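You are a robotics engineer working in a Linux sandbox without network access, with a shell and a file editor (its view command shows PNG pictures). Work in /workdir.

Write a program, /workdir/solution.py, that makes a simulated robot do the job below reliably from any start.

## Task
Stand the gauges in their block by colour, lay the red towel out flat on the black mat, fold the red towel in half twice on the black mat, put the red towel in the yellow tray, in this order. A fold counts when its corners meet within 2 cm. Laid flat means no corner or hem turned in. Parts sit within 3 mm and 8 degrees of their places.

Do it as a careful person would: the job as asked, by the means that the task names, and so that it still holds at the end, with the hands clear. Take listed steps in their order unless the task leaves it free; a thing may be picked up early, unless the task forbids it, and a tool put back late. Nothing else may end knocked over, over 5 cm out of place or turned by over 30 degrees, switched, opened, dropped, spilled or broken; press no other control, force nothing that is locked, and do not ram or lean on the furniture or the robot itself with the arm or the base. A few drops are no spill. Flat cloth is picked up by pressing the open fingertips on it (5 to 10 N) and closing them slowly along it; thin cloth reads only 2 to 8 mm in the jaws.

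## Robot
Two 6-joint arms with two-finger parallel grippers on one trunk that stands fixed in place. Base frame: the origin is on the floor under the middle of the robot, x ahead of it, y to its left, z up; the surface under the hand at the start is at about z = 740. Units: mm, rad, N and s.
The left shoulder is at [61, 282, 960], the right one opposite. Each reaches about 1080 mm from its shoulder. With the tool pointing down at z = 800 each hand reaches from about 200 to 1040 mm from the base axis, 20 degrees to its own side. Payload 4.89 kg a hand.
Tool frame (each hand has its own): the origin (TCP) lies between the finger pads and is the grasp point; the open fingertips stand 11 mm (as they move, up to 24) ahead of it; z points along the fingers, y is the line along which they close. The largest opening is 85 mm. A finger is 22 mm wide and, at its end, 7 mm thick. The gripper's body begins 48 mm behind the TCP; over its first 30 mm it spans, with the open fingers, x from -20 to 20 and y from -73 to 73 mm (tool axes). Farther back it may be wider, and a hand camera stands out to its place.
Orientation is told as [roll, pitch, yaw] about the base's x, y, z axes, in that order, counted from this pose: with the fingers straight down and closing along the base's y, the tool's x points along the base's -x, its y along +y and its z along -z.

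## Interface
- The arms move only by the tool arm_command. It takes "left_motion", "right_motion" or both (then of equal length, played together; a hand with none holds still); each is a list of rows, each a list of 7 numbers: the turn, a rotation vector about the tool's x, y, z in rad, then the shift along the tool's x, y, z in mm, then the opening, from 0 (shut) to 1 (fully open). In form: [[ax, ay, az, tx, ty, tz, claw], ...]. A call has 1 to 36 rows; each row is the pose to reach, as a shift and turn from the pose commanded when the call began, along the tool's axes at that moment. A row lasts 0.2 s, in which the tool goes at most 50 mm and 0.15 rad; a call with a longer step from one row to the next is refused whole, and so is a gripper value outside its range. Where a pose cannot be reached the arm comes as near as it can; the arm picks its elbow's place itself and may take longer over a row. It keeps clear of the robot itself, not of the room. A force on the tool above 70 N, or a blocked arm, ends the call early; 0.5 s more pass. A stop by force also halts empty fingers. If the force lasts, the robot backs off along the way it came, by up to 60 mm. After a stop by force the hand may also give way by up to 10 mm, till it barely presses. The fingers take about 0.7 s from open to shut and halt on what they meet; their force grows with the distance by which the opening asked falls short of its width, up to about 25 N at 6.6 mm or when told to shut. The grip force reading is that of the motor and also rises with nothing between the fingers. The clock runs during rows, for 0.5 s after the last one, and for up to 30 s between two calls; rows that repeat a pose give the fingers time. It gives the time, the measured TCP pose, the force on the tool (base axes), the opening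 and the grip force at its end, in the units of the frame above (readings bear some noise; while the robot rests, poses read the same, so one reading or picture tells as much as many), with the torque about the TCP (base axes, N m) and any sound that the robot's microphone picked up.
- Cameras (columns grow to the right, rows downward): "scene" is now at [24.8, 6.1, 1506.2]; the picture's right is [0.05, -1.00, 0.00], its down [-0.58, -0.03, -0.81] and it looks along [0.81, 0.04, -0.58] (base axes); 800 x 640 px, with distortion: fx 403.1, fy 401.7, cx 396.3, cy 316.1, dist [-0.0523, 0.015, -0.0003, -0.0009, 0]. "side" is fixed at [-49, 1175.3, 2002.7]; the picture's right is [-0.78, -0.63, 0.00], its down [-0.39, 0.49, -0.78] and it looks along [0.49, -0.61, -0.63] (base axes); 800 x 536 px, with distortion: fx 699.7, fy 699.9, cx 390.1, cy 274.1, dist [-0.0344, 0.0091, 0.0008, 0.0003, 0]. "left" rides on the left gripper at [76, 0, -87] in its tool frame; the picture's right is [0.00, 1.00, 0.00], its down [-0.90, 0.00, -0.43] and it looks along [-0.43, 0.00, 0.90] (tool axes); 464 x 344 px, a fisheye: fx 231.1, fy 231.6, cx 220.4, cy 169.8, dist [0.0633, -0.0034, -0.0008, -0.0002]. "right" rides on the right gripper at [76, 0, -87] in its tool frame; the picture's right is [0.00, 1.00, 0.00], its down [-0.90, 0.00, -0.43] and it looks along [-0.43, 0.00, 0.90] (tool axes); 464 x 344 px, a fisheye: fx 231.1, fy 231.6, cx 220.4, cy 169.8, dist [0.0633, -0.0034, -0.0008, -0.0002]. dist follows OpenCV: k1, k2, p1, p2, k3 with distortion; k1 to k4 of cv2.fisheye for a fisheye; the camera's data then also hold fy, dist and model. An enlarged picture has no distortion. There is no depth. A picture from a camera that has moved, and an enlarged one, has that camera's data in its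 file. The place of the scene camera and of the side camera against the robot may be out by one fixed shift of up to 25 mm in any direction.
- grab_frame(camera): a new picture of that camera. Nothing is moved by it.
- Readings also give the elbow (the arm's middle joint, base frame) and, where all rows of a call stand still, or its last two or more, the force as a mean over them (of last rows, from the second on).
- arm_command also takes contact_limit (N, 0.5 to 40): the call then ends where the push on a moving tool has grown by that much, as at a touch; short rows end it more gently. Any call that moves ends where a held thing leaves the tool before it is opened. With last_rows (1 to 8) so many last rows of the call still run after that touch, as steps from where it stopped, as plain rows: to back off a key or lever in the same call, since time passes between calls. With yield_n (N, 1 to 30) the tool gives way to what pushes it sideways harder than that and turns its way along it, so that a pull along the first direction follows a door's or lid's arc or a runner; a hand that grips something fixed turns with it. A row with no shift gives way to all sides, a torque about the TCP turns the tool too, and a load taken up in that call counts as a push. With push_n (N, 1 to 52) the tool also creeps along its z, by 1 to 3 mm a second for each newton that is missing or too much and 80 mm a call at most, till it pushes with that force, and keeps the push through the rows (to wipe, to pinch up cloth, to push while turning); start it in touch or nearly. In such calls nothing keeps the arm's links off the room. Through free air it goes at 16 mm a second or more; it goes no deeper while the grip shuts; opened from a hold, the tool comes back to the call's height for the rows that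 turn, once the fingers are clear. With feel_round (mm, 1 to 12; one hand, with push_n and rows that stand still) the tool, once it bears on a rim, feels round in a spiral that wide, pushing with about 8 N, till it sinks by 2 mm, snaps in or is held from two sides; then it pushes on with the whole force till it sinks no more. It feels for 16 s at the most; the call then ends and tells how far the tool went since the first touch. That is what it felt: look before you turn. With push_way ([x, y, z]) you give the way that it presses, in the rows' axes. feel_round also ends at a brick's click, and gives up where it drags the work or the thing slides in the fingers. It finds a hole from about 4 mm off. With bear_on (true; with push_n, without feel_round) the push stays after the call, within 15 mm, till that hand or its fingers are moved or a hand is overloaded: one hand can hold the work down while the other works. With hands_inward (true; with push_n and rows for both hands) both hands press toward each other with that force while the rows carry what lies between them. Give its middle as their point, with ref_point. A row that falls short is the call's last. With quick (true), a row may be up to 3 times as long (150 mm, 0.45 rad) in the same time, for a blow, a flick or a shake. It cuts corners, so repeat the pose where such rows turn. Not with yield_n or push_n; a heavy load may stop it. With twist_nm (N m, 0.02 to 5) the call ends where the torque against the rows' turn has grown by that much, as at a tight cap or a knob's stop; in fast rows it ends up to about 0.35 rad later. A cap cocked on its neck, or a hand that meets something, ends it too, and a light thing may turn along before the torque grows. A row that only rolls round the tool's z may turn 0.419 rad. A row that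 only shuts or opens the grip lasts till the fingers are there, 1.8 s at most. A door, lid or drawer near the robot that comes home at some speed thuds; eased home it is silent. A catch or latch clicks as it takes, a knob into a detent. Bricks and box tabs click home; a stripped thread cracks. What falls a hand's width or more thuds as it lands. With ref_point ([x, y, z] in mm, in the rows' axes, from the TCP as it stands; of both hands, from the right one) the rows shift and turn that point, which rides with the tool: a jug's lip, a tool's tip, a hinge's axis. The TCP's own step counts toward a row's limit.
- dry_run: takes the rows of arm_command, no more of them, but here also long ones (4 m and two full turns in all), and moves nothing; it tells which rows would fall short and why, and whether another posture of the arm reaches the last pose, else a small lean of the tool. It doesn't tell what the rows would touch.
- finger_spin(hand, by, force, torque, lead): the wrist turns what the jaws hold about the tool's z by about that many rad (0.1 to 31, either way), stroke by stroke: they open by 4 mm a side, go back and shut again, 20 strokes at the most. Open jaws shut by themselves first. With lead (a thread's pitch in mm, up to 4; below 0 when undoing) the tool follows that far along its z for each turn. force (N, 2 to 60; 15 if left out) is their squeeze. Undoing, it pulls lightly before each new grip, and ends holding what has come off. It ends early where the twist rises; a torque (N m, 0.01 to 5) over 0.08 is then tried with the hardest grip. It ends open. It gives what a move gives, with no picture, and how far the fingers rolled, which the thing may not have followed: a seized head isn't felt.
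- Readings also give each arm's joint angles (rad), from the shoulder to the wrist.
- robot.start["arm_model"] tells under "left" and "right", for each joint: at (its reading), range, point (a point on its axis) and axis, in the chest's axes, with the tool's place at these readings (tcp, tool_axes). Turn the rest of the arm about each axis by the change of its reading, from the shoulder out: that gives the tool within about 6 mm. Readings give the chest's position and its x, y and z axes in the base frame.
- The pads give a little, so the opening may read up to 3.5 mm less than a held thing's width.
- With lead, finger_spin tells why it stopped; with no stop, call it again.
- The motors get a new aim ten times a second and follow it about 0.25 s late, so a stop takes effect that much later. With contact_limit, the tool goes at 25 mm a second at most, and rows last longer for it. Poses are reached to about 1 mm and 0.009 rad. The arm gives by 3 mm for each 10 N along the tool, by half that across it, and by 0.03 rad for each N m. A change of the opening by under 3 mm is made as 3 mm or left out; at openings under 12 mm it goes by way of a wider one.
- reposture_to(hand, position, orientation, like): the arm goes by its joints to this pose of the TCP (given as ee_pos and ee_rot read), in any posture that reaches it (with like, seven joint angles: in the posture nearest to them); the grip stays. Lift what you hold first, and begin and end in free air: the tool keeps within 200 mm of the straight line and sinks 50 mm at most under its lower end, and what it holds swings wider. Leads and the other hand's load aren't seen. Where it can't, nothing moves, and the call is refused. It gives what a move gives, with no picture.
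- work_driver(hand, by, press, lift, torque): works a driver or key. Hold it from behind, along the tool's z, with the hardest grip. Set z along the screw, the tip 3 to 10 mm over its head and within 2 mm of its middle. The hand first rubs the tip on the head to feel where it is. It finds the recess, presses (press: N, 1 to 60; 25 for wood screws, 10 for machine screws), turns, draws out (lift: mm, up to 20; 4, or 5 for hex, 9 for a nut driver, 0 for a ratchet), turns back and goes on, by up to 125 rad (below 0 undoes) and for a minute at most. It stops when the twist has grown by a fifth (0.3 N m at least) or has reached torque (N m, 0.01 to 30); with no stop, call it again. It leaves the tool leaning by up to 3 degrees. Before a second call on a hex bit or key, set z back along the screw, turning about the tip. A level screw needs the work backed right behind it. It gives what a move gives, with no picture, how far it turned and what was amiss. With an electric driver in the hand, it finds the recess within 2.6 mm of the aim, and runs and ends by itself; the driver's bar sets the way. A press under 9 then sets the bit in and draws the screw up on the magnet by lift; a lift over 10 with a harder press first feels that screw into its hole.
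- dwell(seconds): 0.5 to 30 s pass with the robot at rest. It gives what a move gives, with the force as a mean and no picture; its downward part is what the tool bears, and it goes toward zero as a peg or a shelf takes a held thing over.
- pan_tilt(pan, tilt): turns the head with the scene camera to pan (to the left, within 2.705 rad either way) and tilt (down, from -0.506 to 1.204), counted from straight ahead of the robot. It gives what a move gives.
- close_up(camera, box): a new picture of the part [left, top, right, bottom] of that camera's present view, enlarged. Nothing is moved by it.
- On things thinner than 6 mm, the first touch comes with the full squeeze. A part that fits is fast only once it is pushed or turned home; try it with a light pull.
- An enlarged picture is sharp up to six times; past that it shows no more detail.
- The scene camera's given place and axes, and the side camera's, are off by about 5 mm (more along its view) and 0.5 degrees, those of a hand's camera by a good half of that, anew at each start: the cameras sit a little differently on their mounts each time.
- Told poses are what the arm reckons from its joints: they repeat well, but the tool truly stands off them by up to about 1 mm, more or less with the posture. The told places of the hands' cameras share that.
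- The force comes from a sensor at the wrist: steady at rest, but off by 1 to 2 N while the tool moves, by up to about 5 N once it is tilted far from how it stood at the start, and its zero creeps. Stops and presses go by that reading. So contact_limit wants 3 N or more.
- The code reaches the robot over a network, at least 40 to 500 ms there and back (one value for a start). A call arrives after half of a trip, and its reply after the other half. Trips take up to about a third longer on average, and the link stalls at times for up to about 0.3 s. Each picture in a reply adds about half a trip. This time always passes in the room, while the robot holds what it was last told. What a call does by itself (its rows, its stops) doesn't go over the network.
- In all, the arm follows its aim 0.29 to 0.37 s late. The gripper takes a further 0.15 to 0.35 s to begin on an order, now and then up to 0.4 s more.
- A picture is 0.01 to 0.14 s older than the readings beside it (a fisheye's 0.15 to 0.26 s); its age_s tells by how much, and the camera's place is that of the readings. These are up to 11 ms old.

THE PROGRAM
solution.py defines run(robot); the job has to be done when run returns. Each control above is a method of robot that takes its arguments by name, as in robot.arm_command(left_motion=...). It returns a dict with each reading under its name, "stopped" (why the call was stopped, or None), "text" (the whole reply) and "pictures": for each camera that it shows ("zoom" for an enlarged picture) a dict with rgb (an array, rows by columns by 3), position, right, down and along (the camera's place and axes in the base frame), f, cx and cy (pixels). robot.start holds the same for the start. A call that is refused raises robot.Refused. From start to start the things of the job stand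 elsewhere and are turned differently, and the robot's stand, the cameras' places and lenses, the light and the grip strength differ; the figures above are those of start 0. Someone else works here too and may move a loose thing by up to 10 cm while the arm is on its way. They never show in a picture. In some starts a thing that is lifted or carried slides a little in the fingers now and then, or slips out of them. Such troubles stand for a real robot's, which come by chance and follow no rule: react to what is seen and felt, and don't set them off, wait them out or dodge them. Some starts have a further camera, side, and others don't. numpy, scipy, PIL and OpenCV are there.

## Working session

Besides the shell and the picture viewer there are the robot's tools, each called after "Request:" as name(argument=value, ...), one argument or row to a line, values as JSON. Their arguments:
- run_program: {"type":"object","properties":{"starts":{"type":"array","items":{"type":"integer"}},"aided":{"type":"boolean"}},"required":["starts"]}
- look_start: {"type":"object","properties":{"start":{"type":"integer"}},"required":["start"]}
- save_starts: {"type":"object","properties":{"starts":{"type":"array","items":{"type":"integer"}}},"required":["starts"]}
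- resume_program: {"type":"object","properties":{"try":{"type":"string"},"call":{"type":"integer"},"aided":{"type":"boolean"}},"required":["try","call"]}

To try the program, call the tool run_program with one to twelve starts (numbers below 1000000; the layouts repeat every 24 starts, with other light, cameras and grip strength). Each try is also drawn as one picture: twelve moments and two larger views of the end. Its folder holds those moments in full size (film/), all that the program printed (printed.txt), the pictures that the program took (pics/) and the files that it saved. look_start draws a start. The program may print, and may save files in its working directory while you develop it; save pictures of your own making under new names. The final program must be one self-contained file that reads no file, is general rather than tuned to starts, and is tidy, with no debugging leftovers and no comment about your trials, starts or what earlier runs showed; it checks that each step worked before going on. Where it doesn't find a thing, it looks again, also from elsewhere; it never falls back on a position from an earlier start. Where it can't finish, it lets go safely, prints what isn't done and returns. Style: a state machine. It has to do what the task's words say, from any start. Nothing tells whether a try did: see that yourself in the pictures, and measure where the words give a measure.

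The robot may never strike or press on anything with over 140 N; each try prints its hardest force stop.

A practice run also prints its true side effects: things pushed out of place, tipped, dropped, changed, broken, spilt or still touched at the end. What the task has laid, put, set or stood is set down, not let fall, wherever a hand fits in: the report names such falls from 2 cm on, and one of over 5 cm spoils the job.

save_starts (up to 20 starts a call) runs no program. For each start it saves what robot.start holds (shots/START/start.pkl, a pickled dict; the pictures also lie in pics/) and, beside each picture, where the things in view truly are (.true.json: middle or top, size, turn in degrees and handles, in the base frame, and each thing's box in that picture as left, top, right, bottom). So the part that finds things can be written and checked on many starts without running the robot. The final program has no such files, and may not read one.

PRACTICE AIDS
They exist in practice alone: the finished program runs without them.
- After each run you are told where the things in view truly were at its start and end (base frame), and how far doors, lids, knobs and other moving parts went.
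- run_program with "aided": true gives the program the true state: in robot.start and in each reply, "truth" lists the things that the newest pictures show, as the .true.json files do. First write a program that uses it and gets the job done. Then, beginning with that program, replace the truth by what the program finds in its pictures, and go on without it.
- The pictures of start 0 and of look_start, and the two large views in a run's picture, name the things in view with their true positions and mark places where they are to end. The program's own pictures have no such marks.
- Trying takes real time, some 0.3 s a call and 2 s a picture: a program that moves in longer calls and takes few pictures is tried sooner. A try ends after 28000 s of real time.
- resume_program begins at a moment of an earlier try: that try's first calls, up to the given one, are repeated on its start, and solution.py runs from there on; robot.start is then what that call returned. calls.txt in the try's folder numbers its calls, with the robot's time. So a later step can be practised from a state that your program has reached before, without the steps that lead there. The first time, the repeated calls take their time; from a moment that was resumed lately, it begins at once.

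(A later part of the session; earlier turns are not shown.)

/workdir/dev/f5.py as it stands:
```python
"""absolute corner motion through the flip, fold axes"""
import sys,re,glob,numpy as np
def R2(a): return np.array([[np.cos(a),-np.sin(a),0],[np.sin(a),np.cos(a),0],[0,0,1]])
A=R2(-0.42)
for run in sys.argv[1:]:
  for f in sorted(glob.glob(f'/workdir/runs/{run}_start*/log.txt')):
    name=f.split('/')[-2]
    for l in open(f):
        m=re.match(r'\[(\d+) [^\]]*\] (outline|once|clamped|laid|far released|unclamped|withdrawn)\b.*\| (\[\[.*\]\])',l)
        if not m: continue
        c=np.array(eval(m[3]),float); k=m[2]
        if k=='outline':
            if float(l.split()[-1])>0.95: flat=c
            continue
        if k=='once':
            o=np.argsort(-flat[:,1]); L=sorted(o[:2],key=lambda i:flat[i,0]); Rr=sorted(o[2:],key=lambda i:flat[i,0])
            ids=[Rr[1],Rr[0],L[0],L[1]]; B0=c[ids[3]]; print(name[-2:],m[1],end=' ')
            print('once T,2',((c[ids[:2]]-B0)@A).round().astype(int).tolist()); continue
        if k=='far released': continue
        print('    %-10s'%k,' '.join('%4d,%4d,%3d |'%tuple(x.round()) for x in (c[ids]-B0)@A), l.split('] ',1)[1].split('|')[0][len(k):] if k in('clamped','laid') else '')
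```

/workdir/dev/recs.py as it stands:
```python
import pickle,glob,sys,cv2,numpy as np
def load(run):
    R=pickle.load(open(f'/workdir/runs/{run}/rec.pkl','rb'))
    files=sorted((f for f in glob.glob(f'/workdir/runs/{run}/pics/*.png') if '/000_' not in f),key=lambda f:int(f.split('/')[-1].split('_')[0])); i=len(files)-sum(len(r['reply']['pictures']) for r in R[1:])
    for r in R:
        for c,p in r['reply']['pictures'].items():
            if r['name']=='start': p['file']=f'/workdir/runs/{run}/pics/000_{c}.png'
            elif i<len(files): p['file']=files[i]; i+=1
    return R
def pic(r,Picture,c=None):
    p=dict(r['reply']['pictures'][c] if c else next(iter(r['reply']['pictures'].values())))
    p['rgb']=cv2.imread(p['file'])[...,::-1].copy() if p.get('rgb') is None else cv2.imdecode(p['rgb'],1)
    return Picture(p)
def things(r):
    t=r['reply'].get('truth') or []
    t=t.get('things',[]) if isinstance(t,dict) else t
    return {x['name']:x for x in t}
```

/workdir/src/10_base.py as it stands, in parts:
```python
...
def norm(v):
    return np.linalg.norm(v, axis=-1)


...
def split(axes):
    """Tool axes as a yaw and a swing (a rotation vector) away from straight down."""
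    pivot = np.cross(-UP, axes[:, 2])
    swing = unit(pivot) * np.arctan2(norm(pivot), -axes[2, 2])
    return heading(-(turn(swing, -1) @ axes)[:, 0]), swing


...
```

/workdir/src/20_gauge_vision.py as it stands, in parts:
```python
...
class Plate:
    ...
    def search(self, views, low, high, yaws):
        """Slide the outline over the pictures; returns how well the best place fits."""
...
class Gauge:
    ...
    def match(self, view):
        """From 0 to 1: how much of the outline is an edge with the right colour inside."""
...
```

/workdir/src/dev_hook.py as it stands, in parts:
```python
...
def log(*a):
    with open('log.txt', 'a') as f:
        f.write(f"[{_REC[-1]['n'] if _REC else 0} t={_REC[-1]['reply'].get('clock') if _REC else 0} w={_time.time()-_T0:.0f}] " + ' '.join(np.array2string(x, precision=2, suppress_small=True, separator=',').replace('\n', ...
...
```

Request:
run_program(
  starts=[79,81,83,84,85,86,87,88,89,90,91,92],
  aided=true,
)

```text
start 79: the program ran to its end; ended at 764 s after 291 calls; force stops 0; side effects: none; picture: runs/046_start79/film.png
truly, at the start (base frame, mm): red pin gauge middle [711.0, 364.0, 750.0], turned 174.0 degrees; orange pin gauge middle [839.0, 288.0, 770.0], turned 34.0 degrees; yellow pin gauge middle [774.0, 264.0, 770.0], turned -54.0 degrees; green pin gauge middle [895.0, 516.0, 770.0], turned 132.0 degrees; blue pin gauge middle [852.0, 533.0, 770.0], turned -100.0 degrees; black pin gauge middle [853.0, 439.0, 770.0], turned 87.0 degrees; red towel middle [723.0, -347.0, 758.0], its own corners [[727.0, -388.0, 744.0], [746.0, -439.0, 763.0], [731.0, -414.0, 763.0], [697.0, -238.0, 741.0]], 28% lying open; black mat top [850.0, 30.0, 742.0], turned -90.0 degrees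; towel tray top [1066.0, -339.0, 744.0], turned -85.0 degrees; grey drip stand middle [780.0, 370.0, 752.0], turned -90.0 degrees
truly, at the end (base frame, mm): red pin gauge middle [948.0, 420.0, 779.0], turned 98.0 degrees; orange pin gauge middle [947.0, 369.0, 779.0], turned 28.0 degrees; yellow pin gauge middle [948.0, 320.0, 779.0], turned -32.0 degrees; green pin gauge middle [893.0, 419.0, 779.0], turned 120.0 degrees; blue pin gauge middle [893.0, 369.0, 779.0], turned -120.0 degrees; black pin gauge middle [893.0, 320.0, 779.0], turned 80.0 degrees; red towel middle [1068.0, -337.0, 751.0], its own corners [[1007.0, -252.0, 750.0], [998.0, -253.0, 751.0], [998.0, -249.0, 749.0], [1016.0, -269.0, 760.0]], 24% lying open; black mat top [850.0, 30.0, 742.0], turned -90.0 degrees; towel tray top [1066.0, -339.0, 744.0], turned -85.0 degrees

start 81: the program ran to its end; ended at 759 s after 297 calls; force stops 0; side effects: none; picture: runs/046_start81/film.png
truly, at the start (base frame, mm): red pin gauge middle [688.0, 299.0, 750.0], turned 177.0 degrees; orange pin gauge middle [807.0, 320.0, 774.0], turned -90.0 degrees; yellow pin gauge middle [660.0, 367.0, 770.0], turned 19.0 degrees; green pin gauge middle [873.0, 491.0, 770.0], turned -67.0 degrees; blue pin gauge middle [674.0, 483.0, 770.0], turned -50.0 degrees; black pin gauge middle [807.0, 370.0, 774.0], turned -90.0 degrees; red towel middle [734.0, -344.0, 759.0], its own corners [[728.0, -379.0, 741.0], [733.0, -431.0, 768.0], [730.0, -417.0, 774.0], [733.0, -235.0, 741.0]], 25% lying open; black mat top [850.0, 30.0, 742.0], turned -90.0 degrees; towel tray top [1017.0, -335.0, 744.0], turned -93.0 degrees; grey drip stand middle [780.0, 370.0, 752.0], turned -90.0 degrees
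truly, at the end (base frame, mm): red pin gauge middle [947.0, 420.0, 779.0], turned 89.0 degrees; orange pin gauge middle [948.0, 370.0, 779.0], turned -117.0 degrees; yellow pin gauge middle [947.0, 320.0, 779.0], turned 18.0 degrees; green pin gauge middle [893.0, 419.0, 779.0], turned -77.0 degrees; blue pin gauge middle [893.0, 370.0, 779.0], turned -66.0 degrees; black pin gauge middle [893.0, 319.0, 779.0], turned -78.0 degrees; red towel middle [1018.0, -335.0, 750.0], its own corners [[974.0, -233.0, 753.0], [970.0, -238.0, 750.0], [976.0, -232.0, 747.0], [967.0, -252.0, 761.0]], 25% lying open; black mat top [850.0, 30.0, 742.0], turned -90.0 degrees; towel tray top [1017.0, -335.0, 744.0], turned -93.0 degrees

start 83: the program ran to its end; ended at 688 s after 264 calls; force stops 0; side effects: none; picture: runs/046_start83/film.png
truly, at the start (base frame, mm): red pin gauge middle [647.0, 440.0, 750.0], turned 177.0 degrees; orange pin gauge middle [796.0, 380.0, 770.0], turned 169.0 degrees; yellow pin gauge middle [711.0, 368.0, 751.0], turned -60.0 degrees; green pin gauge middle [827.0, 596.0, 770.0], turned -19.0 degrees; blue pin gauge middle [684.0, 511.0, 770.0], turned -135.0 degrees; black pin gauge middle [844.0, 478.0, 770.0], turned -81.0 degrees; red towel middle [713.0, -270.0, 759.0], its own corners [[704.0, -292.0, 741.0], [739.0, -359.0, 760.0], [711.0, -321.0, 769.0], [648.0, -175.0, 741.0]], 23% lying open; black mat top [850.0, 130.0, 742.0], turned -90.0 degrees; towel tray top [1011.0, -275.0, 744.0], turned -87.0 degrees
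truly, at the end (base frame, mm): red pin gauge middle [947.0, 519.0, 779.0], turned 97.0 degrees; orange pin gauge middle [947.0, 470.0, 779.0], turned 157.0 degrees; yellow pin gauge middle [947.0, 419.0, 779.0], turned 11.0 degrees; green pin gauge middle [894.0, 520.0, 779.0], turned -39.0 degrees; blue pin gauge middle [894.0, 469.0, 779.0], turned -118.0 degrees; black pin gauge middle [893.0, 419.0, 779.0], turned -77.0 degrees; red towel middle [1009.0, -270.0, 749.0], its own corners [[954.0, -178.0, 749.0], [948.0, -176.0, 751.0], [952.0, -179.0, 752.0], [953.0, -177.0, 747.0]], 25% lying open; black mat top [850.0, 130.0, 742.0], turned -90.0 degrees; towel tray top [1011.0, -275.0, 744.0], turned -87.0 degrees; grey drip stand middle [780.0, 470.0, 752.0], turned -90.0 degrees

start 84: the program ran to its end; ended at 1004 s after 388 calls; force stops 0; side effects: none; picture: runs/046_start84/film.png
truly, at the start (base frame, mm): red pin gauge middle [720.0, 352.0, 750.0], turned -171.0 degrees; orange pin gauge middle [835.0, 232.0, 770.0], turned -93.0 degrees; yellow pin gauge middle [740.0, 226.0, 770.0], turned 31.0 degrees; green pin gauge middle [889.0, 414.0, 770.0], turned 106.0 degrees; blue pin gauge middle [641.0, 282.0, 770.0], turned 36.0 degrees; black pin gauge middle [844.0, 316.0, 770.0], turned -160.0 degrees; red towel middle [731.0, -421.0, 760.0], its own corners [[736.0, -445.0, 741.0], [773.0, -498.0, 754.0], [716.0, -472.0, 770.0], [645.0, -348.0, 741.0]], 22% lying open; black mat top [850.0, -20.0, 742.0], turned -90.0 degrees; towel tray top [1034.0, -405.0, 744.0], turned -86.0 degrees; grey drip stand middle [780.0, 320.0, 752.0], turned -90.0 degrees
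truly, at the end (base frame, mm): red pin gauge middle [947.0, 370.0, 779.0], turned 83.0 degrees; orange pin gauge middle [947.0, 319.0, 779.0], turned -104.0 degrees; yellow pin gauge middle [947.0, 269.0, 779.0], turned 22.0 degrees; green pin gauge middle [893.0, 369.0, 779.0], turned 108.0 degrees; blue pin gauge middle [893.0, 319.0, 779.0], turned 18.0 degrees; black pin gauge middle [893.0, 269.0, 779.0], turned -152.0 degrees; red towel middle [1031.0, -401.0, 750.0], its own corners [[957.0, -316.0, 745.0], [958.0, -317.0, 747.0], [964.0, -316.0, 751.0], [975.0, -331.0, 760.0]], 25% lying open; black mat top [850.0, -20.0, 742.0], turned -90.0 degrees; towel tray top [1034.0, -405.0, 744.0], turned -86.0 degrees

start 85: the program ran to its end; ended at 801 s after 307 calls; force stops 0; side effects: none; picture: runs/046_start85/film.png
truly, at the start (base frame, mm): red pin gauge middle [665.0, 309.0, 750.0], turned -160.0 degrees; orange pin gauge middle [807.0, 270.0, 774.0], turned -90.0 degrees; yellow pin gauge middle [822.0, 217.0, 770.0], turned -104.0 degrees; green pin gauge middle [871.0, 444.0, 770.0], turned 13.0 degrees; blue pin gauge middle [699.0, 385.0, 751.0], turned -87.0 degrees; black pin gauge middle [851.0, 347.0, 770.0], turned -146.0 degrees; red towel middle [751.0, -390.0, 759.0], its own corners [[748.0, -426.0, 741.0], [770.0, -482.0, 761.0], [744.0, -448.0, 767.0], [736.0, -293.0, 741.0]], 24% lying open; black mat top [850.0, -20.0, 742.0], turned -90.0 degrees; towel tray top [1049.0, -409.0, 744.0], turned -83.0 degrees; grey drip stand middle [780.0, 320.0, 752.0], turned -90.0 degrees
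truly, at the end (base frame, mm): red pin gauge middle [947.0, 370.0, 779.0], turned 97.0 degrees; orange pin gauge middle [947.0, 320.0, 779.0], turned -76.0 degrees; yellow pin gauge middle [947.0, 270.0, 779.0], turned -104.0 degrees; green pin gauge middle [893.0, 386.0, 778.0], turned 20.0 degrees; blue pin gauge middle [893.0, 319.0, 779.0], turned -137.0 degrees; black pin gauge middle [893.0, 270.0, 779.0], turned -150.0 degrees; red towel middle [1046.0, -403.0, 749.0], its own corners [[985.0, -312.0, 747.0], [983.0, -314.0, 751.0], [982.0, -319.0, 752.0], [982.0, -312.0, 745.0]], 24% lying open; black mat top [850.0, -20.0, 742.0], turned -90.0 degrees; towel tray top [1049.0, -409.0, 744.0], turned -83.0 degrees

start 86: the program ran to its end; ended at 734 s after 293 calls; force stops 0; side effects: none; picture: runs/046_start86/film.png
truly, at the start (base frame, mm): red pin gauge middle [717.0, 318.0, 750.0], turned -177.0 degrees; orange pin gauge middle [807.0, 220.0, 774.0], turned -90.0 degrees; yellow pin gauge middle [670.0, 206.0, 770.0], turned -164.0 degrees; green pin gauge middle [848.0, 299.0, 770.0], turned -2.0 degrees; blue pin gauge middle [670.0, 351.0, 770.0], turned -129.0 degrees; black pin gauge middle [847.0, 239.0, 770.0], turned 3.0 degrees; red towel middle [739.0, -459.0, 759.0], its own corners [[736.0, -489.0, 741.0], [766.0, -545.0, 762.0], [738.0, -514.0, 766.0], [676.0, -359.0, 741.0]], 24% lying open; black mat top [850.0, -70.0, 742.0], turned -90.0 degrees; towel tray top [1039.0, -463.0, 744.0], turned -86.0 degrees; grey drip stand middle [780.0, 270.0, 752.0], turned -90.0 degrees
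truly, at the end (base frame, mm): red pin gauge middle [947.0, 320.0, 779.0], turned 85.0 degrees; orange pin gauge middle [947.0, 270.0, 779.0], turned -93.0 degrees; yellow pin gauge middle [947.0, 220.0, 779.0], turned -153.0 degrees; green pin gauge middle [893.0, 320.0, 779.0], turned -2.0 degrees; blue pin gauge middle [892.0, 270.0, 779.0], turned -107.0 degrees; black pin gauge middle [893.0, 220.0, 779.0], turned 11.0 degrees; red towel middle [1043.0, -466.0, 750.0], its own corners [[978.0, -379.0, 749.0], [970.0, -385.0, 748.0], [969.0, -381.0, 745.0], [987.0, -402.0, 762.0]], 25% lying open; black mat top [850.0, -70.0, 742.0], turned -90.0 degrees; towel tray top [1039.0, -463.0, 744.0], turned -86.0 degrees

start 87: the program ran to its end; ended at 577 s after 237 calls; force stops 0; side effects: none; picture: runs/046_start87/film.png
truly, at the start (base frame, mm): red pin gauge middle [695.0, 390.0, 750.0], turned -10.0 degrees; orange pin gauge middle [794.0, 289.0, 774.0], turned 66.0 degrees; yellow pin gauge middle [656.0, 305.0, 770.0], turned 142.0 degrees; green pin gauge middle [845.0, 394.0, 770.0], turned -7.0 degrees; blue pin gauge middle [666.0, 487.0, 770.0], turned -97.0 degrees; black pin gauge middle [807.0, 370.0, 774.0], turned -90.0 degrees; red towel middle [736.0, -324.0, 759.0], its own corners [[728.0, -344.0, 741.0], [739.0, -409.0, 754.0], [745.0, -402.0, 757.0], [690.0, -201.0, 741.0]], 25% lying open; black mat top [850.0, 30.0, 742.0], turned -90.0 degrees; towel tray top [1032.0, -359.0, 744.0], turned -93.0 degrees
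truly, at the end (base frame, mm): red pin gauge middle [948.0, 420.0, 779.0], turned 83.0 degrees; orange pin gauge middle [947.0, 370.0, 779.0], turned 45.0 degrees; yellow pin gauge middle [947.0, 319.0, 779.0], turned 121.0 degrees; green pin gauge middle [893.0, 420.0, 779.0], turned -7.0 degrees; blue pin gauge middle [893.0, 369.0, 779.0], turned -115.0 degrees; black pin gauge middle [893.0, 319.0, 779.0], turned -78.0 degrees; red towel middle [1028.0, -365.0, 750.0], its own corners [[958.0, -282.0, 756.0], [959.0, -280.0, 745.0], [972.0, -272.0, 747.0], [958.0, -283.0, 749.0]], 25% lying open; black mat top [850.0, 30.0, 742.0], turned -90.0 degrees; towel tray top [1032.0, -359.0, 744.0], turned -93.0 degrees

start 88: the program ran to its end; ended at 912 s after 362 calls; force stops 0; side effects: none; picture: runs/046_start88/film.png
truly, at the start (base frame, mm): red pin gauge middle [662.0, 322.0, 750.0], turned -4.0 degrees; orange pin gauge middle [839.0, 320.0, 750.0], turned 165.0 degrees; yellow pin gauge middle [733.0, 267.0, 770.0], turned -72.0 degrees; green pin gauge middle [848.0, 441.0, 765.0], turned -108.0 degrees; blue pin gauge middle [737.0, 517.0, 770.0], turned -99.0 degrees; black pin gauge middle [850.0, 382.0, 767.0], turned -142.0 degrees; red towel middle [736.0, -328.0, 760.0], its own corners [[728.0, -345.0, 741.0], [735.0, -409.0, 752.0], [726.0, -402.0, 758.0], [689.0, -218.0, 741.0]], 22% lying open; black mat top [850.0, 30.0, 742.0], turned -90.0 degrees; towel tray top [1047.0, -350.0, 744.0], turned -61.0 degrees
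truly, at the end (base frame, mm): red pin gauge middle [947.0, 420.0, 779.0], turned 82.0 degrees; orange pin gauge middle [947.0, 370.0, 779.0], turned 7.0 degrees; yellow pin gauge middle [947.0, 319.0, 779.0], turned -69.0 degrees; green pin gauge middle [893.0, 420.0, 779.0], turned 59.0 degrees; blue pin gauge middle [893.0, 369.0, 779.0], turned -100.0 degrees; black pin gauge middle [893.0, 319.0, 779.0], turned -147.0 degrees; red towel middle [1043.0, -352.0, 750.0], its own corners [[948.0, -293.0, 745.0], [955.0, -297.0, 751.0], [953.0, -293.0, 749.0], [950.0, -293.0, 747.0]], 25% lying open; black mat top [850.0, 30.0, 742.0], turned -90.0 degrees; towel tray top [1047.0, -350.0, 744.0], turned -61.0 degrees; grey drip stand middle [776.0, 372.0, 752.0], turned -90.0 degrees

start 89: the program ran to its end; ended at 721 s after 282 calls; force stops 0; side effects: none; picture: runs/046_start89/film.png
truly, at the start (base frame, mm): red pin gauge middle [672.0, 420.0, 750.0], turned -118.0 degrees; orange pin gauge middle [803.0, 279.0, 770.0], turned 3.0 degrees; yellow pin gauge middle [654.0, 304.0, 770.0], turned 25.0 degrees; green pin gauge middle [851.0, 451.0, 770.0], turned -49.0 degrees; blue pin gauge middle [864.0, 501.0, 770.0], turned -54.0 degrees; black pin gauge middle [849.0, 375.0, 767.0], turned 81.0 degrees; red towel middle [741.0, -337.0, 757.0], its own corners [[732.0, -360.0, 741.0], [742.0, -421.0, 760.0], [743.0, -411.0, 761.0], [688.0, -219.0, 741.0]], 26% lying open; black mat top [850.0, 30.0, 742.0], turned -90.0 degrees; towel tray top [1082.0, -358.0, 744.0], turned -73.0 degrees; grey drip stand middle [780.0, 370.0, 752.0], turned -90.0 degrees
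truly, at the end (base frame, mm): red pin gauge middle [947.0, 420.0, 779.0], turned 97.0 degrees; orange pin gauge middle [948.0, 370.0, 779.0], turned -16.0 degrees; yellow pin gauge middle [947.0, 320.0, 779.0], turned 10.0 degrees; green pin gauge middle [893.0, 420.0, 779.0], turned -59.0 degrees; blue pin gauge middle [893.0, 370.0, 779.0], turned -63.0 degrees; black pin gauge middle [894.0, 320.0, 779.0], turned 82.0 degrees; red towel middle [1052.0, -363.0, 749.0], its own corners [[960.0, -307.0, 751.0], [961.0, -300.0, 745.0], [962.0, -304.0, 747.0], [959.0, -303.0, 748.0]], 25% lying open; black mat top [850.0, 30.0, 742.0], turned -90.0 degrees; towel tray top [1082.0, -358.0, 744.0], turned -73.0 degrees; grey drip stand middle [780.0, 370.0, 752.0], turned -90.0 degrees

start 90: the program ran to its end; ended at 668 s after 254 calls; force stops 0; side effects: none; picture: runs/046_start90/film.png
truly, at the start (base frame, mm): red pin gauge middle [679.0, 400.0, 750.0], turned 178.0 degrees; orange pin gauge middle [853.0, 381.0, 770.0], turned 19.0 degrees; yellow pin gauge middle [639.0, 354.0, 770.0], turned -21.0 degrees; green pin gauge middle [816.0, 569.0, 770.0], turned 15.0 degrees; blue pin gauge middle [643.0, 463.0, 770.0], turned -166.0 degrees; black pin gauge middle [807.0, 420.0, 774.0], turned -90.0 degrees; red towel middle [730.0, -286.0, 761.0], its own corners [[725.0, -307.0, 741.0], [732.0, -373.0, 746.0], [707.0, -360.0, 754.0], [716.0, -189.0, 741.0]], 21% lying open; black mat top [850.0, 80.0, 742.0], turned -90.0 degrees; towel tray top [1047.0, -329.0, 744.0], turned -85.0 degrees; grey drip stand middle [780.0, 420.0, 752.0], turned -90.0 degrees
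truly, at the end (base frame, mm): red pin gauge middle [947.0, 469.0, 779.0], turned 107.0 degrees; orange pin gauge middle [947.0, 419.0, 779.0], turned -2.0 degrees; yellow pin gauge middle [948.0, 369.0, 779.0], turned -26.0 degrees; green pin gauge middle [893.0, 469.0, 779.0], turned 35.0 degrees; blue pin gauge middle [893.0, 420.0, 779.0], turned -155.0 degrees; black pin gauge middle [893.0, 369.0, 779.0], turned -76.0 degrees; red towel middle [1046.0, -339.0, 750.0], its own corners [[975.0, -260.0, 749.0], [974.0, -258.0, 747.0], [977.0, -256.0, 747.0], [974.0, -256.0, 745.0]], 24% lying open; black mat top [850.0, 80.0, 742.0], turned -90.0 degrees; towel tray top [1047.0, -329.0, 744.0], turned -85.0 degrees; grey drip stand middle [780.0, 420.0, 752.0], turned -90.0 degrees

start 91: the program ran to its end; ended at 1242 s after 441 calls; force stops 0; side effects: none; picture: runs/046_start91/film.png
truly, at the start (base frame, mm): red pin gauge middle [661.0, 396.0, 750.0], turned -28.0 degrees; orange pin gauge middle [759.0, 321.0, 770.0], turned 68.0 degrees; yellow pin gauge middle [699.0, 333.0, 770.0], turned 28.0 degrees; green pin gauge middle [822.0, 554.0, 770.0], turned -19.0 degrees; blue pin gauge middle [696.0, 460.0, 770.0], turned -178.0 degrees; black pin gauge middle [807.0, 420.0, 774.0], turned -90.0 degrees; red towel middle [715.0, -297.0, 759.0], its own corners [[717.0, -323.0, 741.0], [747.0, -388.0, 755.0], [733.0, -385.0, 758.0], [677.0, -176.0, 741.0]], 25% lying open; black mat top [850.0, 80.0, 742.0], turned -90.0 degrees; towel tray top [1018.0, -332.0, 744.0], turned -87.0 degrees; grey drip stand middle [780.0, 420.0, 752.0], turned -90.0 degrees
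truly, at the end (base frame, mm): red pin gauge middle [947.0, 470.0, 779.0], turned 90.0 degrees; orange pin gauge middle [947.0, 419.0, 779.0], turned 60.0 degrees; yellow pin gauge middle [947.0, 370.0, 779.0], turned 34.0 degrees; green pin gauge middle [893.0, 469.0, 779.0], turned -37.0 degrees; blue pin gauge middle [894.0, 419.0, 779.0], turned 162.0 degrees; black pin gauge middle [893.0, 369.0, 779.0], turned -76.0 degrees; red towel middle [1015.0, -329.0, 750.0], its own corners [[957.0, -233.0, 747.0], [959.0, -244.0, 757.0], [957.0, -240.0, 755.0], [958.0, -236.0, 755.0]], 25% lying open; black mat top [850.0, 80.0, 742.0], turned -90.0 degrees; towel tray top [1018.0, -332.0, 744.0], turned -87.0 degrees; grey drip stand middle [780.0, 420.0, 752.0], turned -90.0 degrees

start 92: the program ran to its end; ended at 571 s after 237 calls; force stops 0; side effects: none; picture: runs/046_start92/film.png
truly, at the start (base frame, mm): red pin gauge middle [685.0, 406.0, 750.0], turned 40.0 degrees; orange pin gauge middle [808.0, 280.0, 770.0], turned -73.0 degrees; yellow pin gauge middle [700.0, 307.0, 770.0], turned -113.0 degrees; green pin gauge middle [851.0, 431.0, 770.0], turned 24.0 degrees; blue pin gauge middle [644.0, 462.0, 770.0], turned -42.0 degrees; black pin gauge middle [807.0, 370.0, 774.0], turned -90.0 degrees; red towel middle [730.0, -377.0, 759.0], its own corners [[723.0, -392.0, 741.0], [742.0, -458.0, 755.0], [747.0, -462.0, 751.0], [676.0, -271.0, 741.0]], 23% lying open; black mat top [850.0, 30.0, 742.0], turned -90.0 degrees; towel tray top [1047.0, -327.0, 744.0], turned -82.0 degrees; grey drip stand middle [780.0, 370.0, 752.0], turned -90.0 degrees
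truly, at the end (base frame, mm): red pin gauge middle [948.0, 420.0, 779.0], turned -157.0 degrees; orange pin gauge middle [948.0, 370.0, 779.0], turned -75.0 degrees; yellow pin gauge middle [948.0, 320.0, 779.0], turned -99.0 degrees; green pin gauge middle [894.0, 420.0, 779.0], turned 23.0 degrees; blue pin gauge middle [893.0, 370.0, 779.0], turned -29.0 degrees; black pin gauge middle [894.0, 320.0, 779.0], turned -82.0 degrees; red towel middle [1041.0, -334.0, 749.0], its own corners [[964.0, -262.0, 757.0], [963.0, -256.0, 747.0], [964.0, -256.0, 749.0], [963.0, -259.0, 754.0]], 24% lying open; black mat top [850.0, 30.0, 742.0], turned -90.0 degrees; towel tray top [1047.0, -327.0, 744.0], turned -82.0 degrees
```

```bash
cd /workdir; python3 dev/f3.py 046 | grep -v "at rim" | cut -c1-120; python3 dev/f6.py | grep ^046; grep -h RETRY runs/046_start*/log.txt | cut -c1-110
```

```text
79 253 flat z [13  0  4  0] once L(3-B) [-3 -3  3] R(2-T) [-13  -6   7]
     withdrawn  21,-10,12 |   4, -2, 3 |  -2, -3, 3 | up-low  14, -5 e26 
     regrip     23,-14,13 |   7, -4, 3 |   0, -4, 3 | up-low  15, -6 e29 head -67 len 195 w 3.6 lean 0.00
     regrip     22,-13,13 |   7, -3, 3 |   0, -3, 3 | up-low  15, -6 e28 head -65 len 194 w 4.1 lean 0.00
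     in tray    20,-20,12 |   9, -3, 2 |   0, -5, 3 | up-low  15, -9 e30 head -49 len 191 w 3.6 lean 0.80
81 259 flat z [7 0 4 0] once L(3-B) [-18 -13   3] R(2-T) [ -9 -10   8]
     withdrawn  -8,-11,14 | -14, -2, 6 | -12, -8, 3 | up-low  -5, -2 e19 
     regrip     -5,-14,13 |  -9, -2, 4 |  -8, -9, 1 | up-low  -3, -3 e19 head -68 len 203 w 3.2 lean 0.01
     regrip     -3,-15,14 |  -6, -1, 6 |  -6, -9, 3 | up-low  -1, -4 e20 head -67 len 197 w 3.5 lean 0.00
     in tray    -4,-21,13 |  -3, -1, 6 |  -4, -7, 3 | up-low  -1, -7 e24 head -59 len 195 w 3.5 lean 0.44
83 226 flat z [0 0 0 0] once L(3-B) [-6  6  2] R(2-T) [-10  10  -9]
     withdrawn  -2,  8, 4 | -13,  1, 5 |  -6,  2, 2 | up-low  -5,  3 e14 
     regrip      0,  4, 4 |  -8,  1, 3 |  -1,  2, 2 | up-low  -3,  2 e 9 head -66 len 203 w 3.1 lean 0.00
     regrip      2,  3, 3 |  -7,  1, 3 |   0,  2, 1 | up-low  -2,  1 e 9 head -65 len 202 w 3.7 lean 0.00
     in tray    -2, -2, 5 |  -5,  0, 4 |   1, -1, 1 | up-low  -4, -1 e 7 head -54 len 200 w 3.7 lean 0.44
84 350 flat z [13  0  0  0] once L(3-B) [-5 -2  1] R(2-T) [-16  -5  13]
     withdrawn  20, -4,17 |   2, -1, 7 |  -4, -3, 1 | up-low  13, -1 e28 
     regrip     20,-11,16 |   5,  0, 6 |  -1, -1, 1 | up-low  13, -5 e27 head -67 len 199 w 4.1 lean 0.00
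     regrip     19,-15,16 |   4,  0, 6 |  -1, -3, 2 | up-low  13, -7 e29 head -65 len 197 w 4.1 lean 0.00
     in tray    18,-14,15 |   7,  1, 5 |   1, -1, 2 | up-low  12, -6 e27 head -48 len 196 w 3.5 lean 0.57
85 269 flat z [0 0 0 0] once L(3-B) [-4  2  1] R(2-T) [-4  4 -1]
     withdrawn  -6,  1, 7 |  -9, -1, 6 |  -4,  1, 1 | up-low  -5,  0 e10 
     regrip     -2, -2, 7 |  -5, -1, 5 |  -1,  1, 2 | up-low  -3, -2 e 7 head -68 len 200 w 4.1 lean 0.00
     regrip     -2, -4, 7 |  -4, -3, 5 |   0,  0, 2 | up-low  -3, -3 e 8 head -66 len 200 w 4.1 lean 0.00
     in tray     0, -6, 7 |   1, -2, 6 |   3,  0, 2 | up-low  -1, -4 e 9 head -49 len 200 w 4.1 lean 0.63
86 241 flat z [14  5  0  0] once L(3-B) [-3 -9  2] R(2-T) [-14 -11  21]
     withdrawn  20,-11,19 |   4, -1, 6 |  -1, -8, 4 | up-low  12, -2 e29 
     regrip     16,-18,18 |   5,  0, 3 |   0, -9, 4 | up-low  11, -5 e30 head -63 len 191 w 2.9 lean 0.00
     regrip     17,-19,18 |   6,  0, 3 |   0, -8, 4 | up-low  11, -6 e31 head -60 len 197 w 0.0 lean 0.00
     regrip     18,-20,17 |   6,  0, 2 |   0, -9, 4 | up-low  12, -6 e31 head -65 len 193 w 3.5 lean 0.00
     in tray    18,-19,18 |  10,  4, 3 |   1, -4, 2 | up-low  13, -6 e31 head -49 len 191 w 3.5 lean 0.64
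87 199 flat z [6 0 0 1] once L(3-B) [9 7 0] R(2-T) [-4 10  7]
     withdrawn  -1,  8,10 |  -3,  1, 3 |   9,  6, 1 | up-low  -7,  1 e14 
     regrip      0,  4,10 |  -1, -1, 4 |  10,  5, 1 | up-low  -5, -1 e13 head -64 len 202 w 3.1 lean 0.00
     regrip      0,  2,10 |  -2, -2, 4 |  10,  6, 1 | up-low  -5, -3 e13 head -62 len 199 w 3.1 lean 0.00
     in tray    -2, -2,11 |  -2, -4, 4 |  11,  8, 2 | up-low  -7, -7 e18 head -51 len 198 w 3.1 lean 0.52
88 324 flat z [0 0 0 0] once L(3-B) [-4 -3  0] R(2-T) [-3  2 -1]
     withdrawn  -1, -3, 4 |  -6, -5, 3 |  -3, -5, 1 | up-low  -2, -1 e 8 
     regrip      1, -6, 5 |  -4, -4, 3 |  -1, -4, 2 | up-low  -1, -3 e 7 head -68 len 199 w 4.0 lean 0.01
     regrip      3, -8, 5 |  -2, -4, 3 |   0, -4, 2 | up-low   0, -4 e 9 head -65 len 201 w 4.0 lean 0.00
     in tray     6, -6, 9 |   5, -1, 8 |   2, -1, 2 | up-low   4, -3 e12 head -28 len 200 w 3.6 lean 0.76
89 244 flat z [0 0 0 4] once L(3-B) [-6 -7  0] R(2-T) [-7 -1 10]
     withdrawn  -7, -1, 5 | -10, -4, 3 |  -4, -7, 1 | up-low  -6,  1 e11 
     regrip     -5, -2, 7 |  -7, -4, 3 |  -2, -6, 1 | up-low  -5,  0 e 8 head -65 len 202 w 3.1 lean 0.00
     regrip     -3, -4, 6 |  -6, -5, 3 |  -2, -7, 1 | up-low  -3, -1 e 8 head -62 len 199 w 4.4 lean 0.00
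     in tray    -4, -7, 5 |  -4, -3, 3 |   0, -5, 2 | up-low  -4, -3 e 9 head -30 len 198 w 4.0 lean 0.80
90 216 flat z [ 0  1  0 18] once L(3-B) [-2 -1  1] R(2-T) [-6  2  3]
     withdrawn  -1,  0, 3 |  -6, -4, 2 |  -2, -1, 1 | up-low  -3, -2 e 7 
     regrip      2,  0, 3 |  -3, -3, 2 |   1,  0, 2 | up-low  -1, -2 e 6 head -69 len 201 w 3.6 lean 0.00
     regrip      2, -2, 3 |  -2, -4, 2 |   2, -1, 2 | up-low  -1, -3 e 5 head -69 len 197 w 3.2 lean 0.00
     in tray     0, -4, 4 |   0, -2, 2 |   3,  0, 2 | up-low  -1, -3 e 5 head -46 len 194 w 3.2 lean 0.64
91 403 flat z [ 4  7 11  0] once L(3-B) [ 2 -8 12] R(2-T) [-10   3  21]
     withdrawn   1,  0,12 |  -3, -3, 7 |  -1, -2, 6 | up-low   0, -1 e12 
     regrip      2, -5,10 |  -2, -4, 7 |   0, -2, 6 | up-low   0, -3 e11 head -66 len 199 w 4.8 lean 0.00
     regrip      1, -7, 8 |  -1, -4, 7 |   0, -2, 6 | up-low   0, -5 e10 head -63 len 200 w 3.1 lean 0.00
     in tray     3,-11, 9 |   2, -6, 8 |   1, -3, 8 | up-low   2, -7 e14 head -53 len 202 w 3.1 lean 0.44
92 199 flat z [7 0 0 0] once L(3-B) [-7 -2  1] R(2-T) [-7  5 -2]
     withdrawn  -3, -3,11 |  -7, -4, 9 |  -5, -2, 0 | up-low  -2, -2 e12 
     regrip      0, -2,10 |  -4, -4, 9 |  -3, -1, 1 | up-low  -1, -2 e10 head -67 len 205 w 2.7 lean 0.01
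     regrip      1, -4, 9 |  -3, -4, 7 |  -1, -1, 2 | up-low  -1, -4 e 9 head -66 len 197 w 3.5 lean 0.00
     in tray     0, -6, 8 |  -1, -3, 7 |   0,  0, 2 | up-low  -1, -4 e10 head -41 len 197 w 3.5 lean 0.64
046:87  193 own2 x828 y  24 yaw 0.05 | in 19 off -1.9 n  32 f  19 z  0  1 w3.1 BAD | in 18 off  0.9 n  15 f  16 z  0  6 w2.4    
[269 t=698.3 w=1939] RETRY the fingers did not catch the towel 
[275 t=702.2 w=2069] RETRY the fingers did not catch the towel 
[242 t=627.6 w=1759] RETRY the fingers did not catch the towel 
[100 t=None w=318] RETRY the black gauge has moved 
[366 t=944.5 w=2629] RETRY the fingers did not catch the towel 
[71 t=126.0 w=232] RETRY the gauge has slipped from the fingers 
[285 t=740.3 w=1999] RETRY the fingers did not catch the towel 
[257 t=642.0 w=1818] RETRY the fingers did not catch the towel 
[270 t=672.7 w=1875] RETRY the fingers did not catch the towel 
[215 t=513.1 w=1398] RETRY the fingers did not catch the towel 
[340 t=847.1 w=2060] RETRY the fingers did not catch the towel 
[260 t=651.8 w=1810] RETRY the fingers did not catch the towel 
[232 t=603.3 w=1699] RETRY the fingers did not catch the towel 
[419 t=1181.7 w=3214] RETRY the fingers did not catch the towel 
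[215 t=508.5 w=1451] RETRY the fingers did not catch the towel 
```

```bash
cd /workdir && grep -n -E "green|check|STATE check|block" runs/046_start85/log.txt | grep -v choose | cut -c1-220; python3 dev/pt.py 046_start
```

```text
2:[15 t=None w=40] block [920.04,320.14,768.01] -4.05 seat [2.23,0.22,0.98,0.17,0.33,0.14] 0.09
10:[27 t=None w=79] survey green [870.52,443.93,780.  ] tilt 0.00 head -120.00 score 1.00 | true [-0.48,-0.07,-0.  ] 0
33:[65 t=None w=212] locate green [870.56,444.33,780.  ] tilt 0.00 head 160.75 score 1.00 | true [-0.44, 0.33,-0.  ] 0
34:[65 t=None w=212] pick green seat [868.21,443.99,802.35] 8.37 9.74 40.00
40:[79 t=None w=259] survey green None
44:[83 t=None w=272] survey green None
46:[87 t=None w=284] survey green None
94:[175 t=365.1 w=683] STATE check_gauges
95:[179 t=None w=695] check red [947.45,370.39,786.87] tilt 1.07 head -136.72 score 1.00 | true [ 0.58, 0.51,-2.13] 0
96:[179 t=None w=695] check orange [946.83,320.42,788.79] tilt 2.43 head -16.65 score 0.98 | true [-0.58, 0.54,-0.2 ] 0
97:[179 t=None w=695] check yellow [946.94,269.72,787.76] tilt 1.13 head 122.83 score 0.96 | true [ 0.05,-0.45,-1.24] 0
98:[179 t=None w=695] check green [894.03,370.15,788.17] tilt 0.78 head -76.03 score 0.55 | true [  0.99,-15.72,  0.17] 90
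99:[179 t=None w=695] check blue [893.06,320.03,786.  ] tilt 0.53 head -134.63 score 0.77 | true [ 0.12, 1.1 ,-3.  ] 0
100:[179 t=None w=696] check black [892.1 ,270.32,786.62] tilt 2.23 head 15.55 score 0.72 | true [-1.27, 0.22,-2.38] 0
180:[306 t=None w=2147] STATE check_tray
```

View /workdir/dev/v.png

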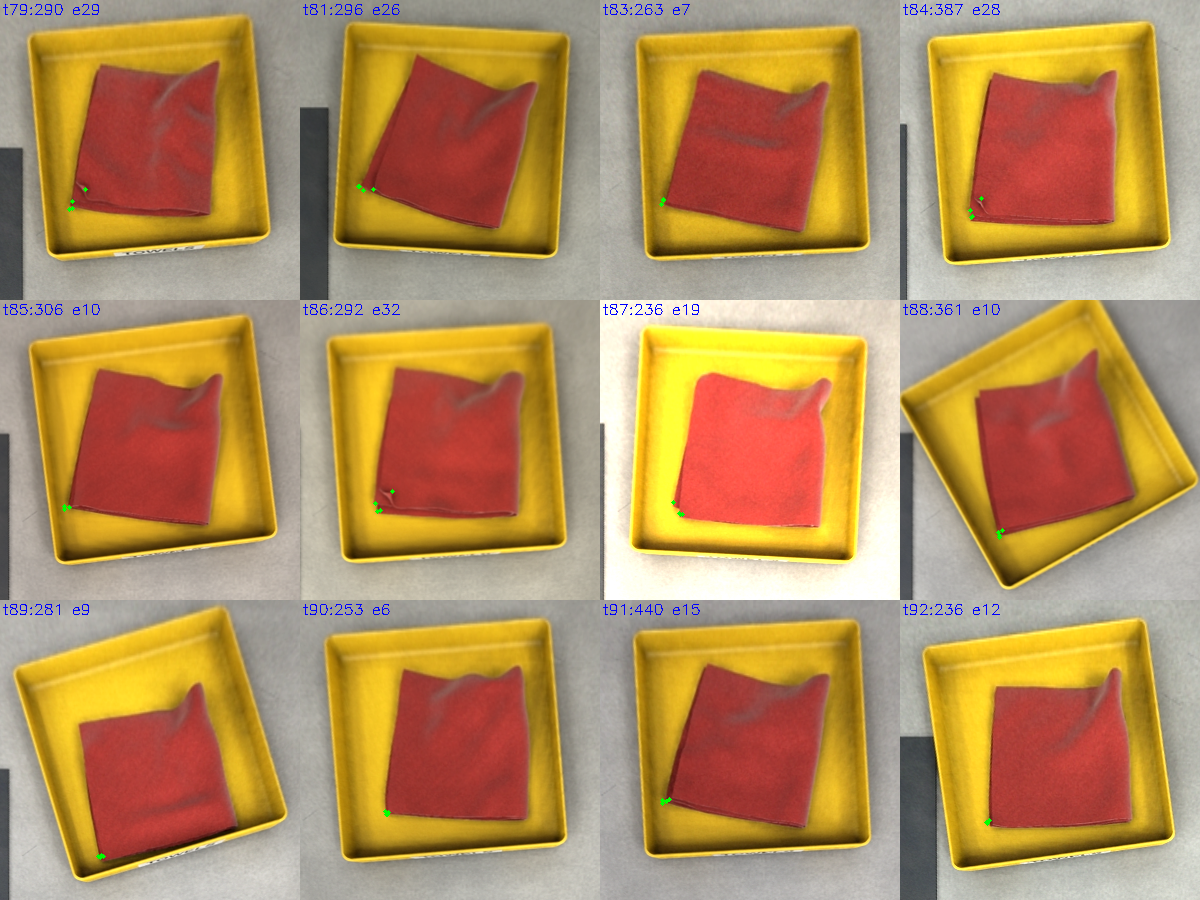

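```bash
cd /workdir && cat > dev/f7.py <<'EOF'
"""history of each final corner's (inward shift, z) through the flat stage"""
import sys,re,glob,numpy as np
for run in sys.argv[1:]:
  for f in sorted(glob.glob(f'/workdir/runs/{run}*/log.txt')):
    name=f.split('/')[-2]; H=[]; st=''; gap=''
    for l in open(f):
        m=re.search(r'STATE (\w+)',l)
        if m and m[1]!='judge_towel': st=m[1]
        m=re.match(r'\[(\d+) [^\]]*\] outline left .*\| (\[\[.*\]\]) ([\d.]+)',l)
        if m and st in('lay_towel','smooth_towel','turn_out_corners'): H.append([st[:4],m[1],np.array(eval(m[2]),float),float(m[3]),''])
        m=re.search(r'\] quad .* gap (\[[^\]]*\])',l)
        if m and H: H[-1][4]=m[1]
        if 'STATE fold_once' in l: break
    if not H: continue
    flat=H[-1][2]; o=np.argsort(-flat[:,1]); L=sorted(o[:2],key=lambda i:flat[i,0]); Rr=sorted(o[2:],key=lambda i:flat[i,0]); ids=[Rr[1],Rr[0],L[0],L[1]]
    print(name[-2:],'own',ids,' ; '.join('%s %s'%(h[0],'/'.join('%d'%z for z in h[2][ids,2]-743)) for h in H[-6:]),'| gaps B32T',H[-1][4],'diag T3 %.0f 2B %.0f'%(np.linalg.norm((flat[ids[0]]-flat[ids[2]])[:2]),np.linalg.norm((flat[ids[1]]-flat[ids[3]])[:2])))
EOF
python3 dev/f7.py 046_ 045_ 043_ | sed 's/np.int64(\([0-9]\))/\1/g'; python3 dev/f5.py 046 | grep -A4 -E "^(79|81|84|86) " | cut -c1-130
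```

```text
79 own [3, 0, 1, 2] lay_ 14/0/0/0 ; smoo 13/0/4/0 | gaps B32T [2.,2.,5.,3.] diag T3 450 2B 460
81 own [3, 0, 1, 2] lay_ 4/11/6/0 ; smoo 2/0/6/0 ; lay_ 8/8/-2/0 ; smoo 7/0/4/0 ; turn 7/0/4/0 | gaps B32T [2.,4.,3.,1.] diag T3 457 2B 462
83 own [2, 1, 0, 3] lay_ 0/0/0/0 ; smoo 0/0/0/0 | gaps B32T [6.,3.,1.,1.] diag T3 460 2B 462
84 own [3, 2, 1, 0] smoo 0/2/0/4 ; smoo 0/2/0/3 ; lay_ 18/6/0/0 ; smoo 12/0/0/0 ; turn 13/0/0/0 ; turn 13/0/0/0 | gaps B32T [2.,4.,5.,3.] diag T3 452 2B 456
85 own [2, 1, 0, 3] lay_ 0/0/0/0 ; lay_ 0/0/0/0 ; smoo 0/0/0/0 ; smoo 0/0/0/0 | gaps B32T [1.,4.,3.,3.] diag T3 460 2B 456
86 own [3, 0, 1, 2] lay_ 14/4/0/0 ; smoo 11/5/1/0 ; turn 14/5/0/0 | gaps B32T [1.,4.,3.,1.] diag T3 445 2B 461
87 own [0, 3, 2, 1] lay_ 8/0/3/1 ; smoo 6/0/0/1 | gaps B32T [2.,5.,2.,1.] diag T3 459 2B 453
88 own [1, 2, 3, 0] lay_ 3/1/0/0 ; smoo 3/0/3/0 ; lay_ 0/0/0/0 ; smoo 0/0/0/0 | gaps B32T [2.,4.,3.,2.] diag T3 458 2B 464
89 own [0, 3, 2, 1] lay_ 0/0/1/6 ; smoo 0/0/0/2 ; smoo 0/0/0/4 | gaps B32T [0.,5.,2.,3.] diag T3 454 2B 464
90 own [0, 1, 2, 3] lay_ 0/0/0/17 ; smoo 0/1/0/11 ; turn 0/1/0/18 | gaps B32T [3.,4.,4.,4.] diag T3 451 2B 449
91 own [1, 2, 3, 0] smoo 0/0/0/8 ; smoo 0/0/0/8 ; smoo 0/0/0/8 ; lay_ 6/10/13/0 ; smoo 4/7/9/0 ; turn 4/7/11/0 | gaps B32T [5.,4.,4.,2.] diag T3 449 2B 454
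92 own [0, 3, 2, 1] lay_ 4/0/0/0 ; smoo 7/0/0/0 | gaps B32T [2.,5.,1.,2.] diag T3 460 2B 458
72 own [3, 0, 1, 2] lay_ 5/0/0/13 ; smoo 9/3/0/8 ; lay_ 0/0/0/9 ; smoo 0/0/0/10 | gaps B32T [2.,5.,3.,2.] diag T3 453 2B 461
73 own [1, 2, 3, 0] lay_ 10/9/3/0 ; smoo 10/5/12/0 | gaps B32T [2.,5.,1.,2.] diag T3 452 2B 456
74 own [2, 3, 0, 1] lay_ 9/0/3/0 ; smoo 8/0/1/0 | gaps B32T [2.,4.,5.,1.] diag T3 456 2B 459
75 own [0, 3, 2, 1] lay_ 4/2/3/7 ; lay_ 2/6/0/2 ; smoo 1/0/0/9 | gaps B32T [1.,1.,5.,2.] diag T3 466 2B 453
76 own [0, 3, 2, 1] lay_ 0/0/0/0 ; smoo 0/6/0/0 | gaps B32T [3.,2.,1.,2.] diag T3 459 2B 459
77 own [3, 2, 1, 0] turn 0/1/0/0 ; turn 9/2/0/0 ; turn 9/2/0/0 ; lay_ 0/0/13/0 ; smoo 0/3/15/0 ; turn 0/3/11/0 | gaps B32T [2.,3.,3.,4.] diag T3 457 2B 460
78 own [1, 0, 3, 2] smoo 0/0/0/0 ; smoo 0/0/0/0 ; lay_ 0/0/0/0 ; smoo 0/2/0/0 ; lay_ 0/0/5/0 ; smoo 0/0/6/2 | gaps B32T [4.,3.,3.,4.] diag T3 458 2B 460
79 own [2, 1, 0, 3] lay_ 7/0/0/0 ; smoo 6/0/0/0 ; smoo 8/0/0/0 ; turn 8/0/0/0 ; turn 8/0/0/0 ; smoo 6/0/0/0 | gaps B32T [7.,3.,1.,1.] diag T3 460 2B 454
80 own [0, 3, 2, 1] lay_ 4/0/0/1 ; smoo 2/0/0/1 | gaps B32T [2.,3.,2.,0.] diag T3 462 2B 462
81 own [0, 3, 2, 1] lay_ 4/0/0/0 ; smoo 1/0/0/0 | gaps B32T [3.,5.,4.,2.] diag T3 453 2B 463
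82 own [0, 3, 2, 1] lay_ 6/0/5/19 ; smoo 5/0/0/12 | gaps B32T [1.,4.,3.,1.] diag T3 453 2B 458
93 own [3, 2, 1, 0] lay_ 0/0/4/0 ; smoo 0/0/0/0 ; smoo 0/0/0/0 | gaps B32T [3.,4.,2.,5.] diag T3 458 2B 460
60 own [0, 3, 2, 1] lay_ 6/0/0/2 ; smoo 4/0/0/2 ; smoo 3/0/0/2 ; turn 3/0/0/2 | gaps B32T [1.,4.,3.,1.] diag T3 460 2B 462
61 own [2, 3, 0, 1] lay_ 0/3/6/7 ; smoo 0/1/5/1 ; turn 0/1/4/1 ; turn 0/1/4/1 | gaps B32T [4.,4.,3.,0.] diag T3 461 2B 456
62 own [1, 2, 3, 0] lay_ 0/1/-2/0 ; lay_ 0/0/0/1 ; lay_ 0/0/0/0 ; smoo 0/0/0/0 ; turn 0/0/0/0 ; smoo 0/0/0/0 | gaps B32T [6.,3.,3.,6.] diag T3 452 2B 449
63 own [0, 1, 2, 3] lay_ 0/3/4/1 ; lay_ 1/0/3/0 ; smoo 0/0/1/2 ; turn 0/2/1/0 ; smoo 0/0/1/2 | gaps B32T [2.,1.,2.,3.] diag T3 465 2B 453
64 own [0, 3, 2, 1] lay_ 1/-1/0/0 ; smoo 4/9/0/0 ; smoo 1/9/0/0 ; turn 1/9/0/0 | gaps B32T [4.,4.,3.,1.] diag T3 455 2B 459
65 own [0, 3, 2, 1] lay_ 4/0/0/1 ; smoo 3/0/0/1 ; turn 3/0/0/1 | gaps B32T [1.,4.,2.,0.] diag T3 461 2B 462
66 own [2, 1, 0, 3] smoo 5/0/0/0 ; turn 7/0/0/0 ; turn 7/0/0/0 ; smoo 6/0/0/0 ; smoo 6/0/0/0 ; smoo 7/0/0/0 | gaps B32T [50., 2.,26.,82.] diag T3 463 2B 455
67 own [2, 1, 0, 3] lay_ 0/0/2/0 ; smoo 0/0/2/0 | gaps B32T [3.,3.,2.,1.] diag T3 460 2B 462
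68 own [0, 3, 2, 1] lay_ 4/0/0/0 ; smoo 6/0/0/0 ; turn 6/0/0/0 | gaps B32T [1.,4.,1.,1.] diag T3 461 2B 460
70 own [2, 1, 0, 3] lay_ 4/0/8/0 ; smoo 5/0/0/0 ; turn 5/0/0/0 | gaps B32T [3.,4.,5.,0.] diag T3 454 2B 462
71 own [3, 0, 1, 2] smoo 0/0/0/9 ; smoo 0/0/0/6 ; lay_ 16/21/0/0 ; smoo 18/3/4/0 ; turn 18/3/5/0 ; turn 18/1/5/0 | gaps B32T [1.,2.,3.,3.] diag T3 440 2B 462
79 253 once T,2 [[22, -320, -21], [10, -325, -14]]
    clamped      24,-316, -3 |    6,-327, -2 |   -3,  -3,  3 |    0,   0,  0 |  [ 572.4,-114.7, 743.3] 3.20 [-1.6, 1.7,-0.8] 
    laid         27, -13, 17 |   11,  -9, 28 |   -2,  -6,  4 |    0,  -2,  1 |  ERR2=33 3.20 [-0.08,-0.57, 0.35] [ 1.43,-0.02,-0.6
    unclamped    28, -15, 20 |    9,  -8, 22 |   -2,  -6,  4 |    0,  -2,  1 | 
    withdrawn    21, -13, 12 |    4,  -5,  3 |   -2,  -5,  3 |    0,  -2,  0 | 
81 259 once T,2 [[-3, -323, -22], [-12, -334, -14]]
    clamped      -6,-326, -3 |  -14,-335, -2 |  -18, -13,  3 |   -1,   0,  0 |  [ 569.6,-108.1, 743.2] 3.20 [2.3,0.3,1.7] 
    laid         -1, -10, 25 |   -9,  -9, 30 |  -19, -15,  3 |   -1,   0,  1 |  ERR2=31 3.20 [-0.22, 0.78, 0.55] [-0.51,-0.25,-0.2
    unclamped     0, -15, 28 |   -9,  -7, 25 |  -12, -10,  3 |   -1,   0, -1 | 
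    withdrawn    -9, -12, 11 |  -14,  -2,  3 |  -12,  -9,  0 |   -1,   0, -3 | 
--
84 350 once T,2 [[21, -320, -16], [5, -325, -3]]
    clamped      22,-320, -1 |    2,-324,  0 |   -6,  -4,  1 |   -1,  -1,  0 |  [ 570.3,-163.3, 741.8] 3.20 [-5.5, 2.4,-0.7] 
    laid         25,  -6, 21 |    7,  -9, 31 |   -5,  -6,  1 |   -1,  -3,  0 |  ERR2=36 3.20 [0.19,0.31,0.45] [-0.96,-0.77,-0.21] 
    unclamped    25,  -9, 25 |    7,  -8, 28 |   -5,  -6,  1 |   -1,  -3,  0 | 
    withdrawn    18,  -7, 17 |    1,  -4,  7 |   -5,  -6,  1 |   -1,  -3,  0 | 
--
86 241 once T,2 [[19, -318, -19], [5, -328, 2]]
    clamped      22,-316,  0 |    5,-328,  1 |   -3,  -9,  2 |    0,   0,  0 |  [ 570.7,-190.7, 743.7] 3.50 [ 4.5,-2.5,-0.1] 
    laid         24, -14, 19 |   10,  -9, 30 |   -2, -11,  3 |    0,  -2,  0 |  ERR2=32 3.50 [-0.34, 0.73,-0.55] [-0.17, 0.26,-0.1
    unclamped    25, -14, 24 |    8,  -6, 25 |   -2, -11,  3 |   -1,  -3,  0 | 
    withdrawn    19, -13, 19 |    3,  -3,  6 |   -2, -11,  4 |   -1,  -3,  0 | 
```

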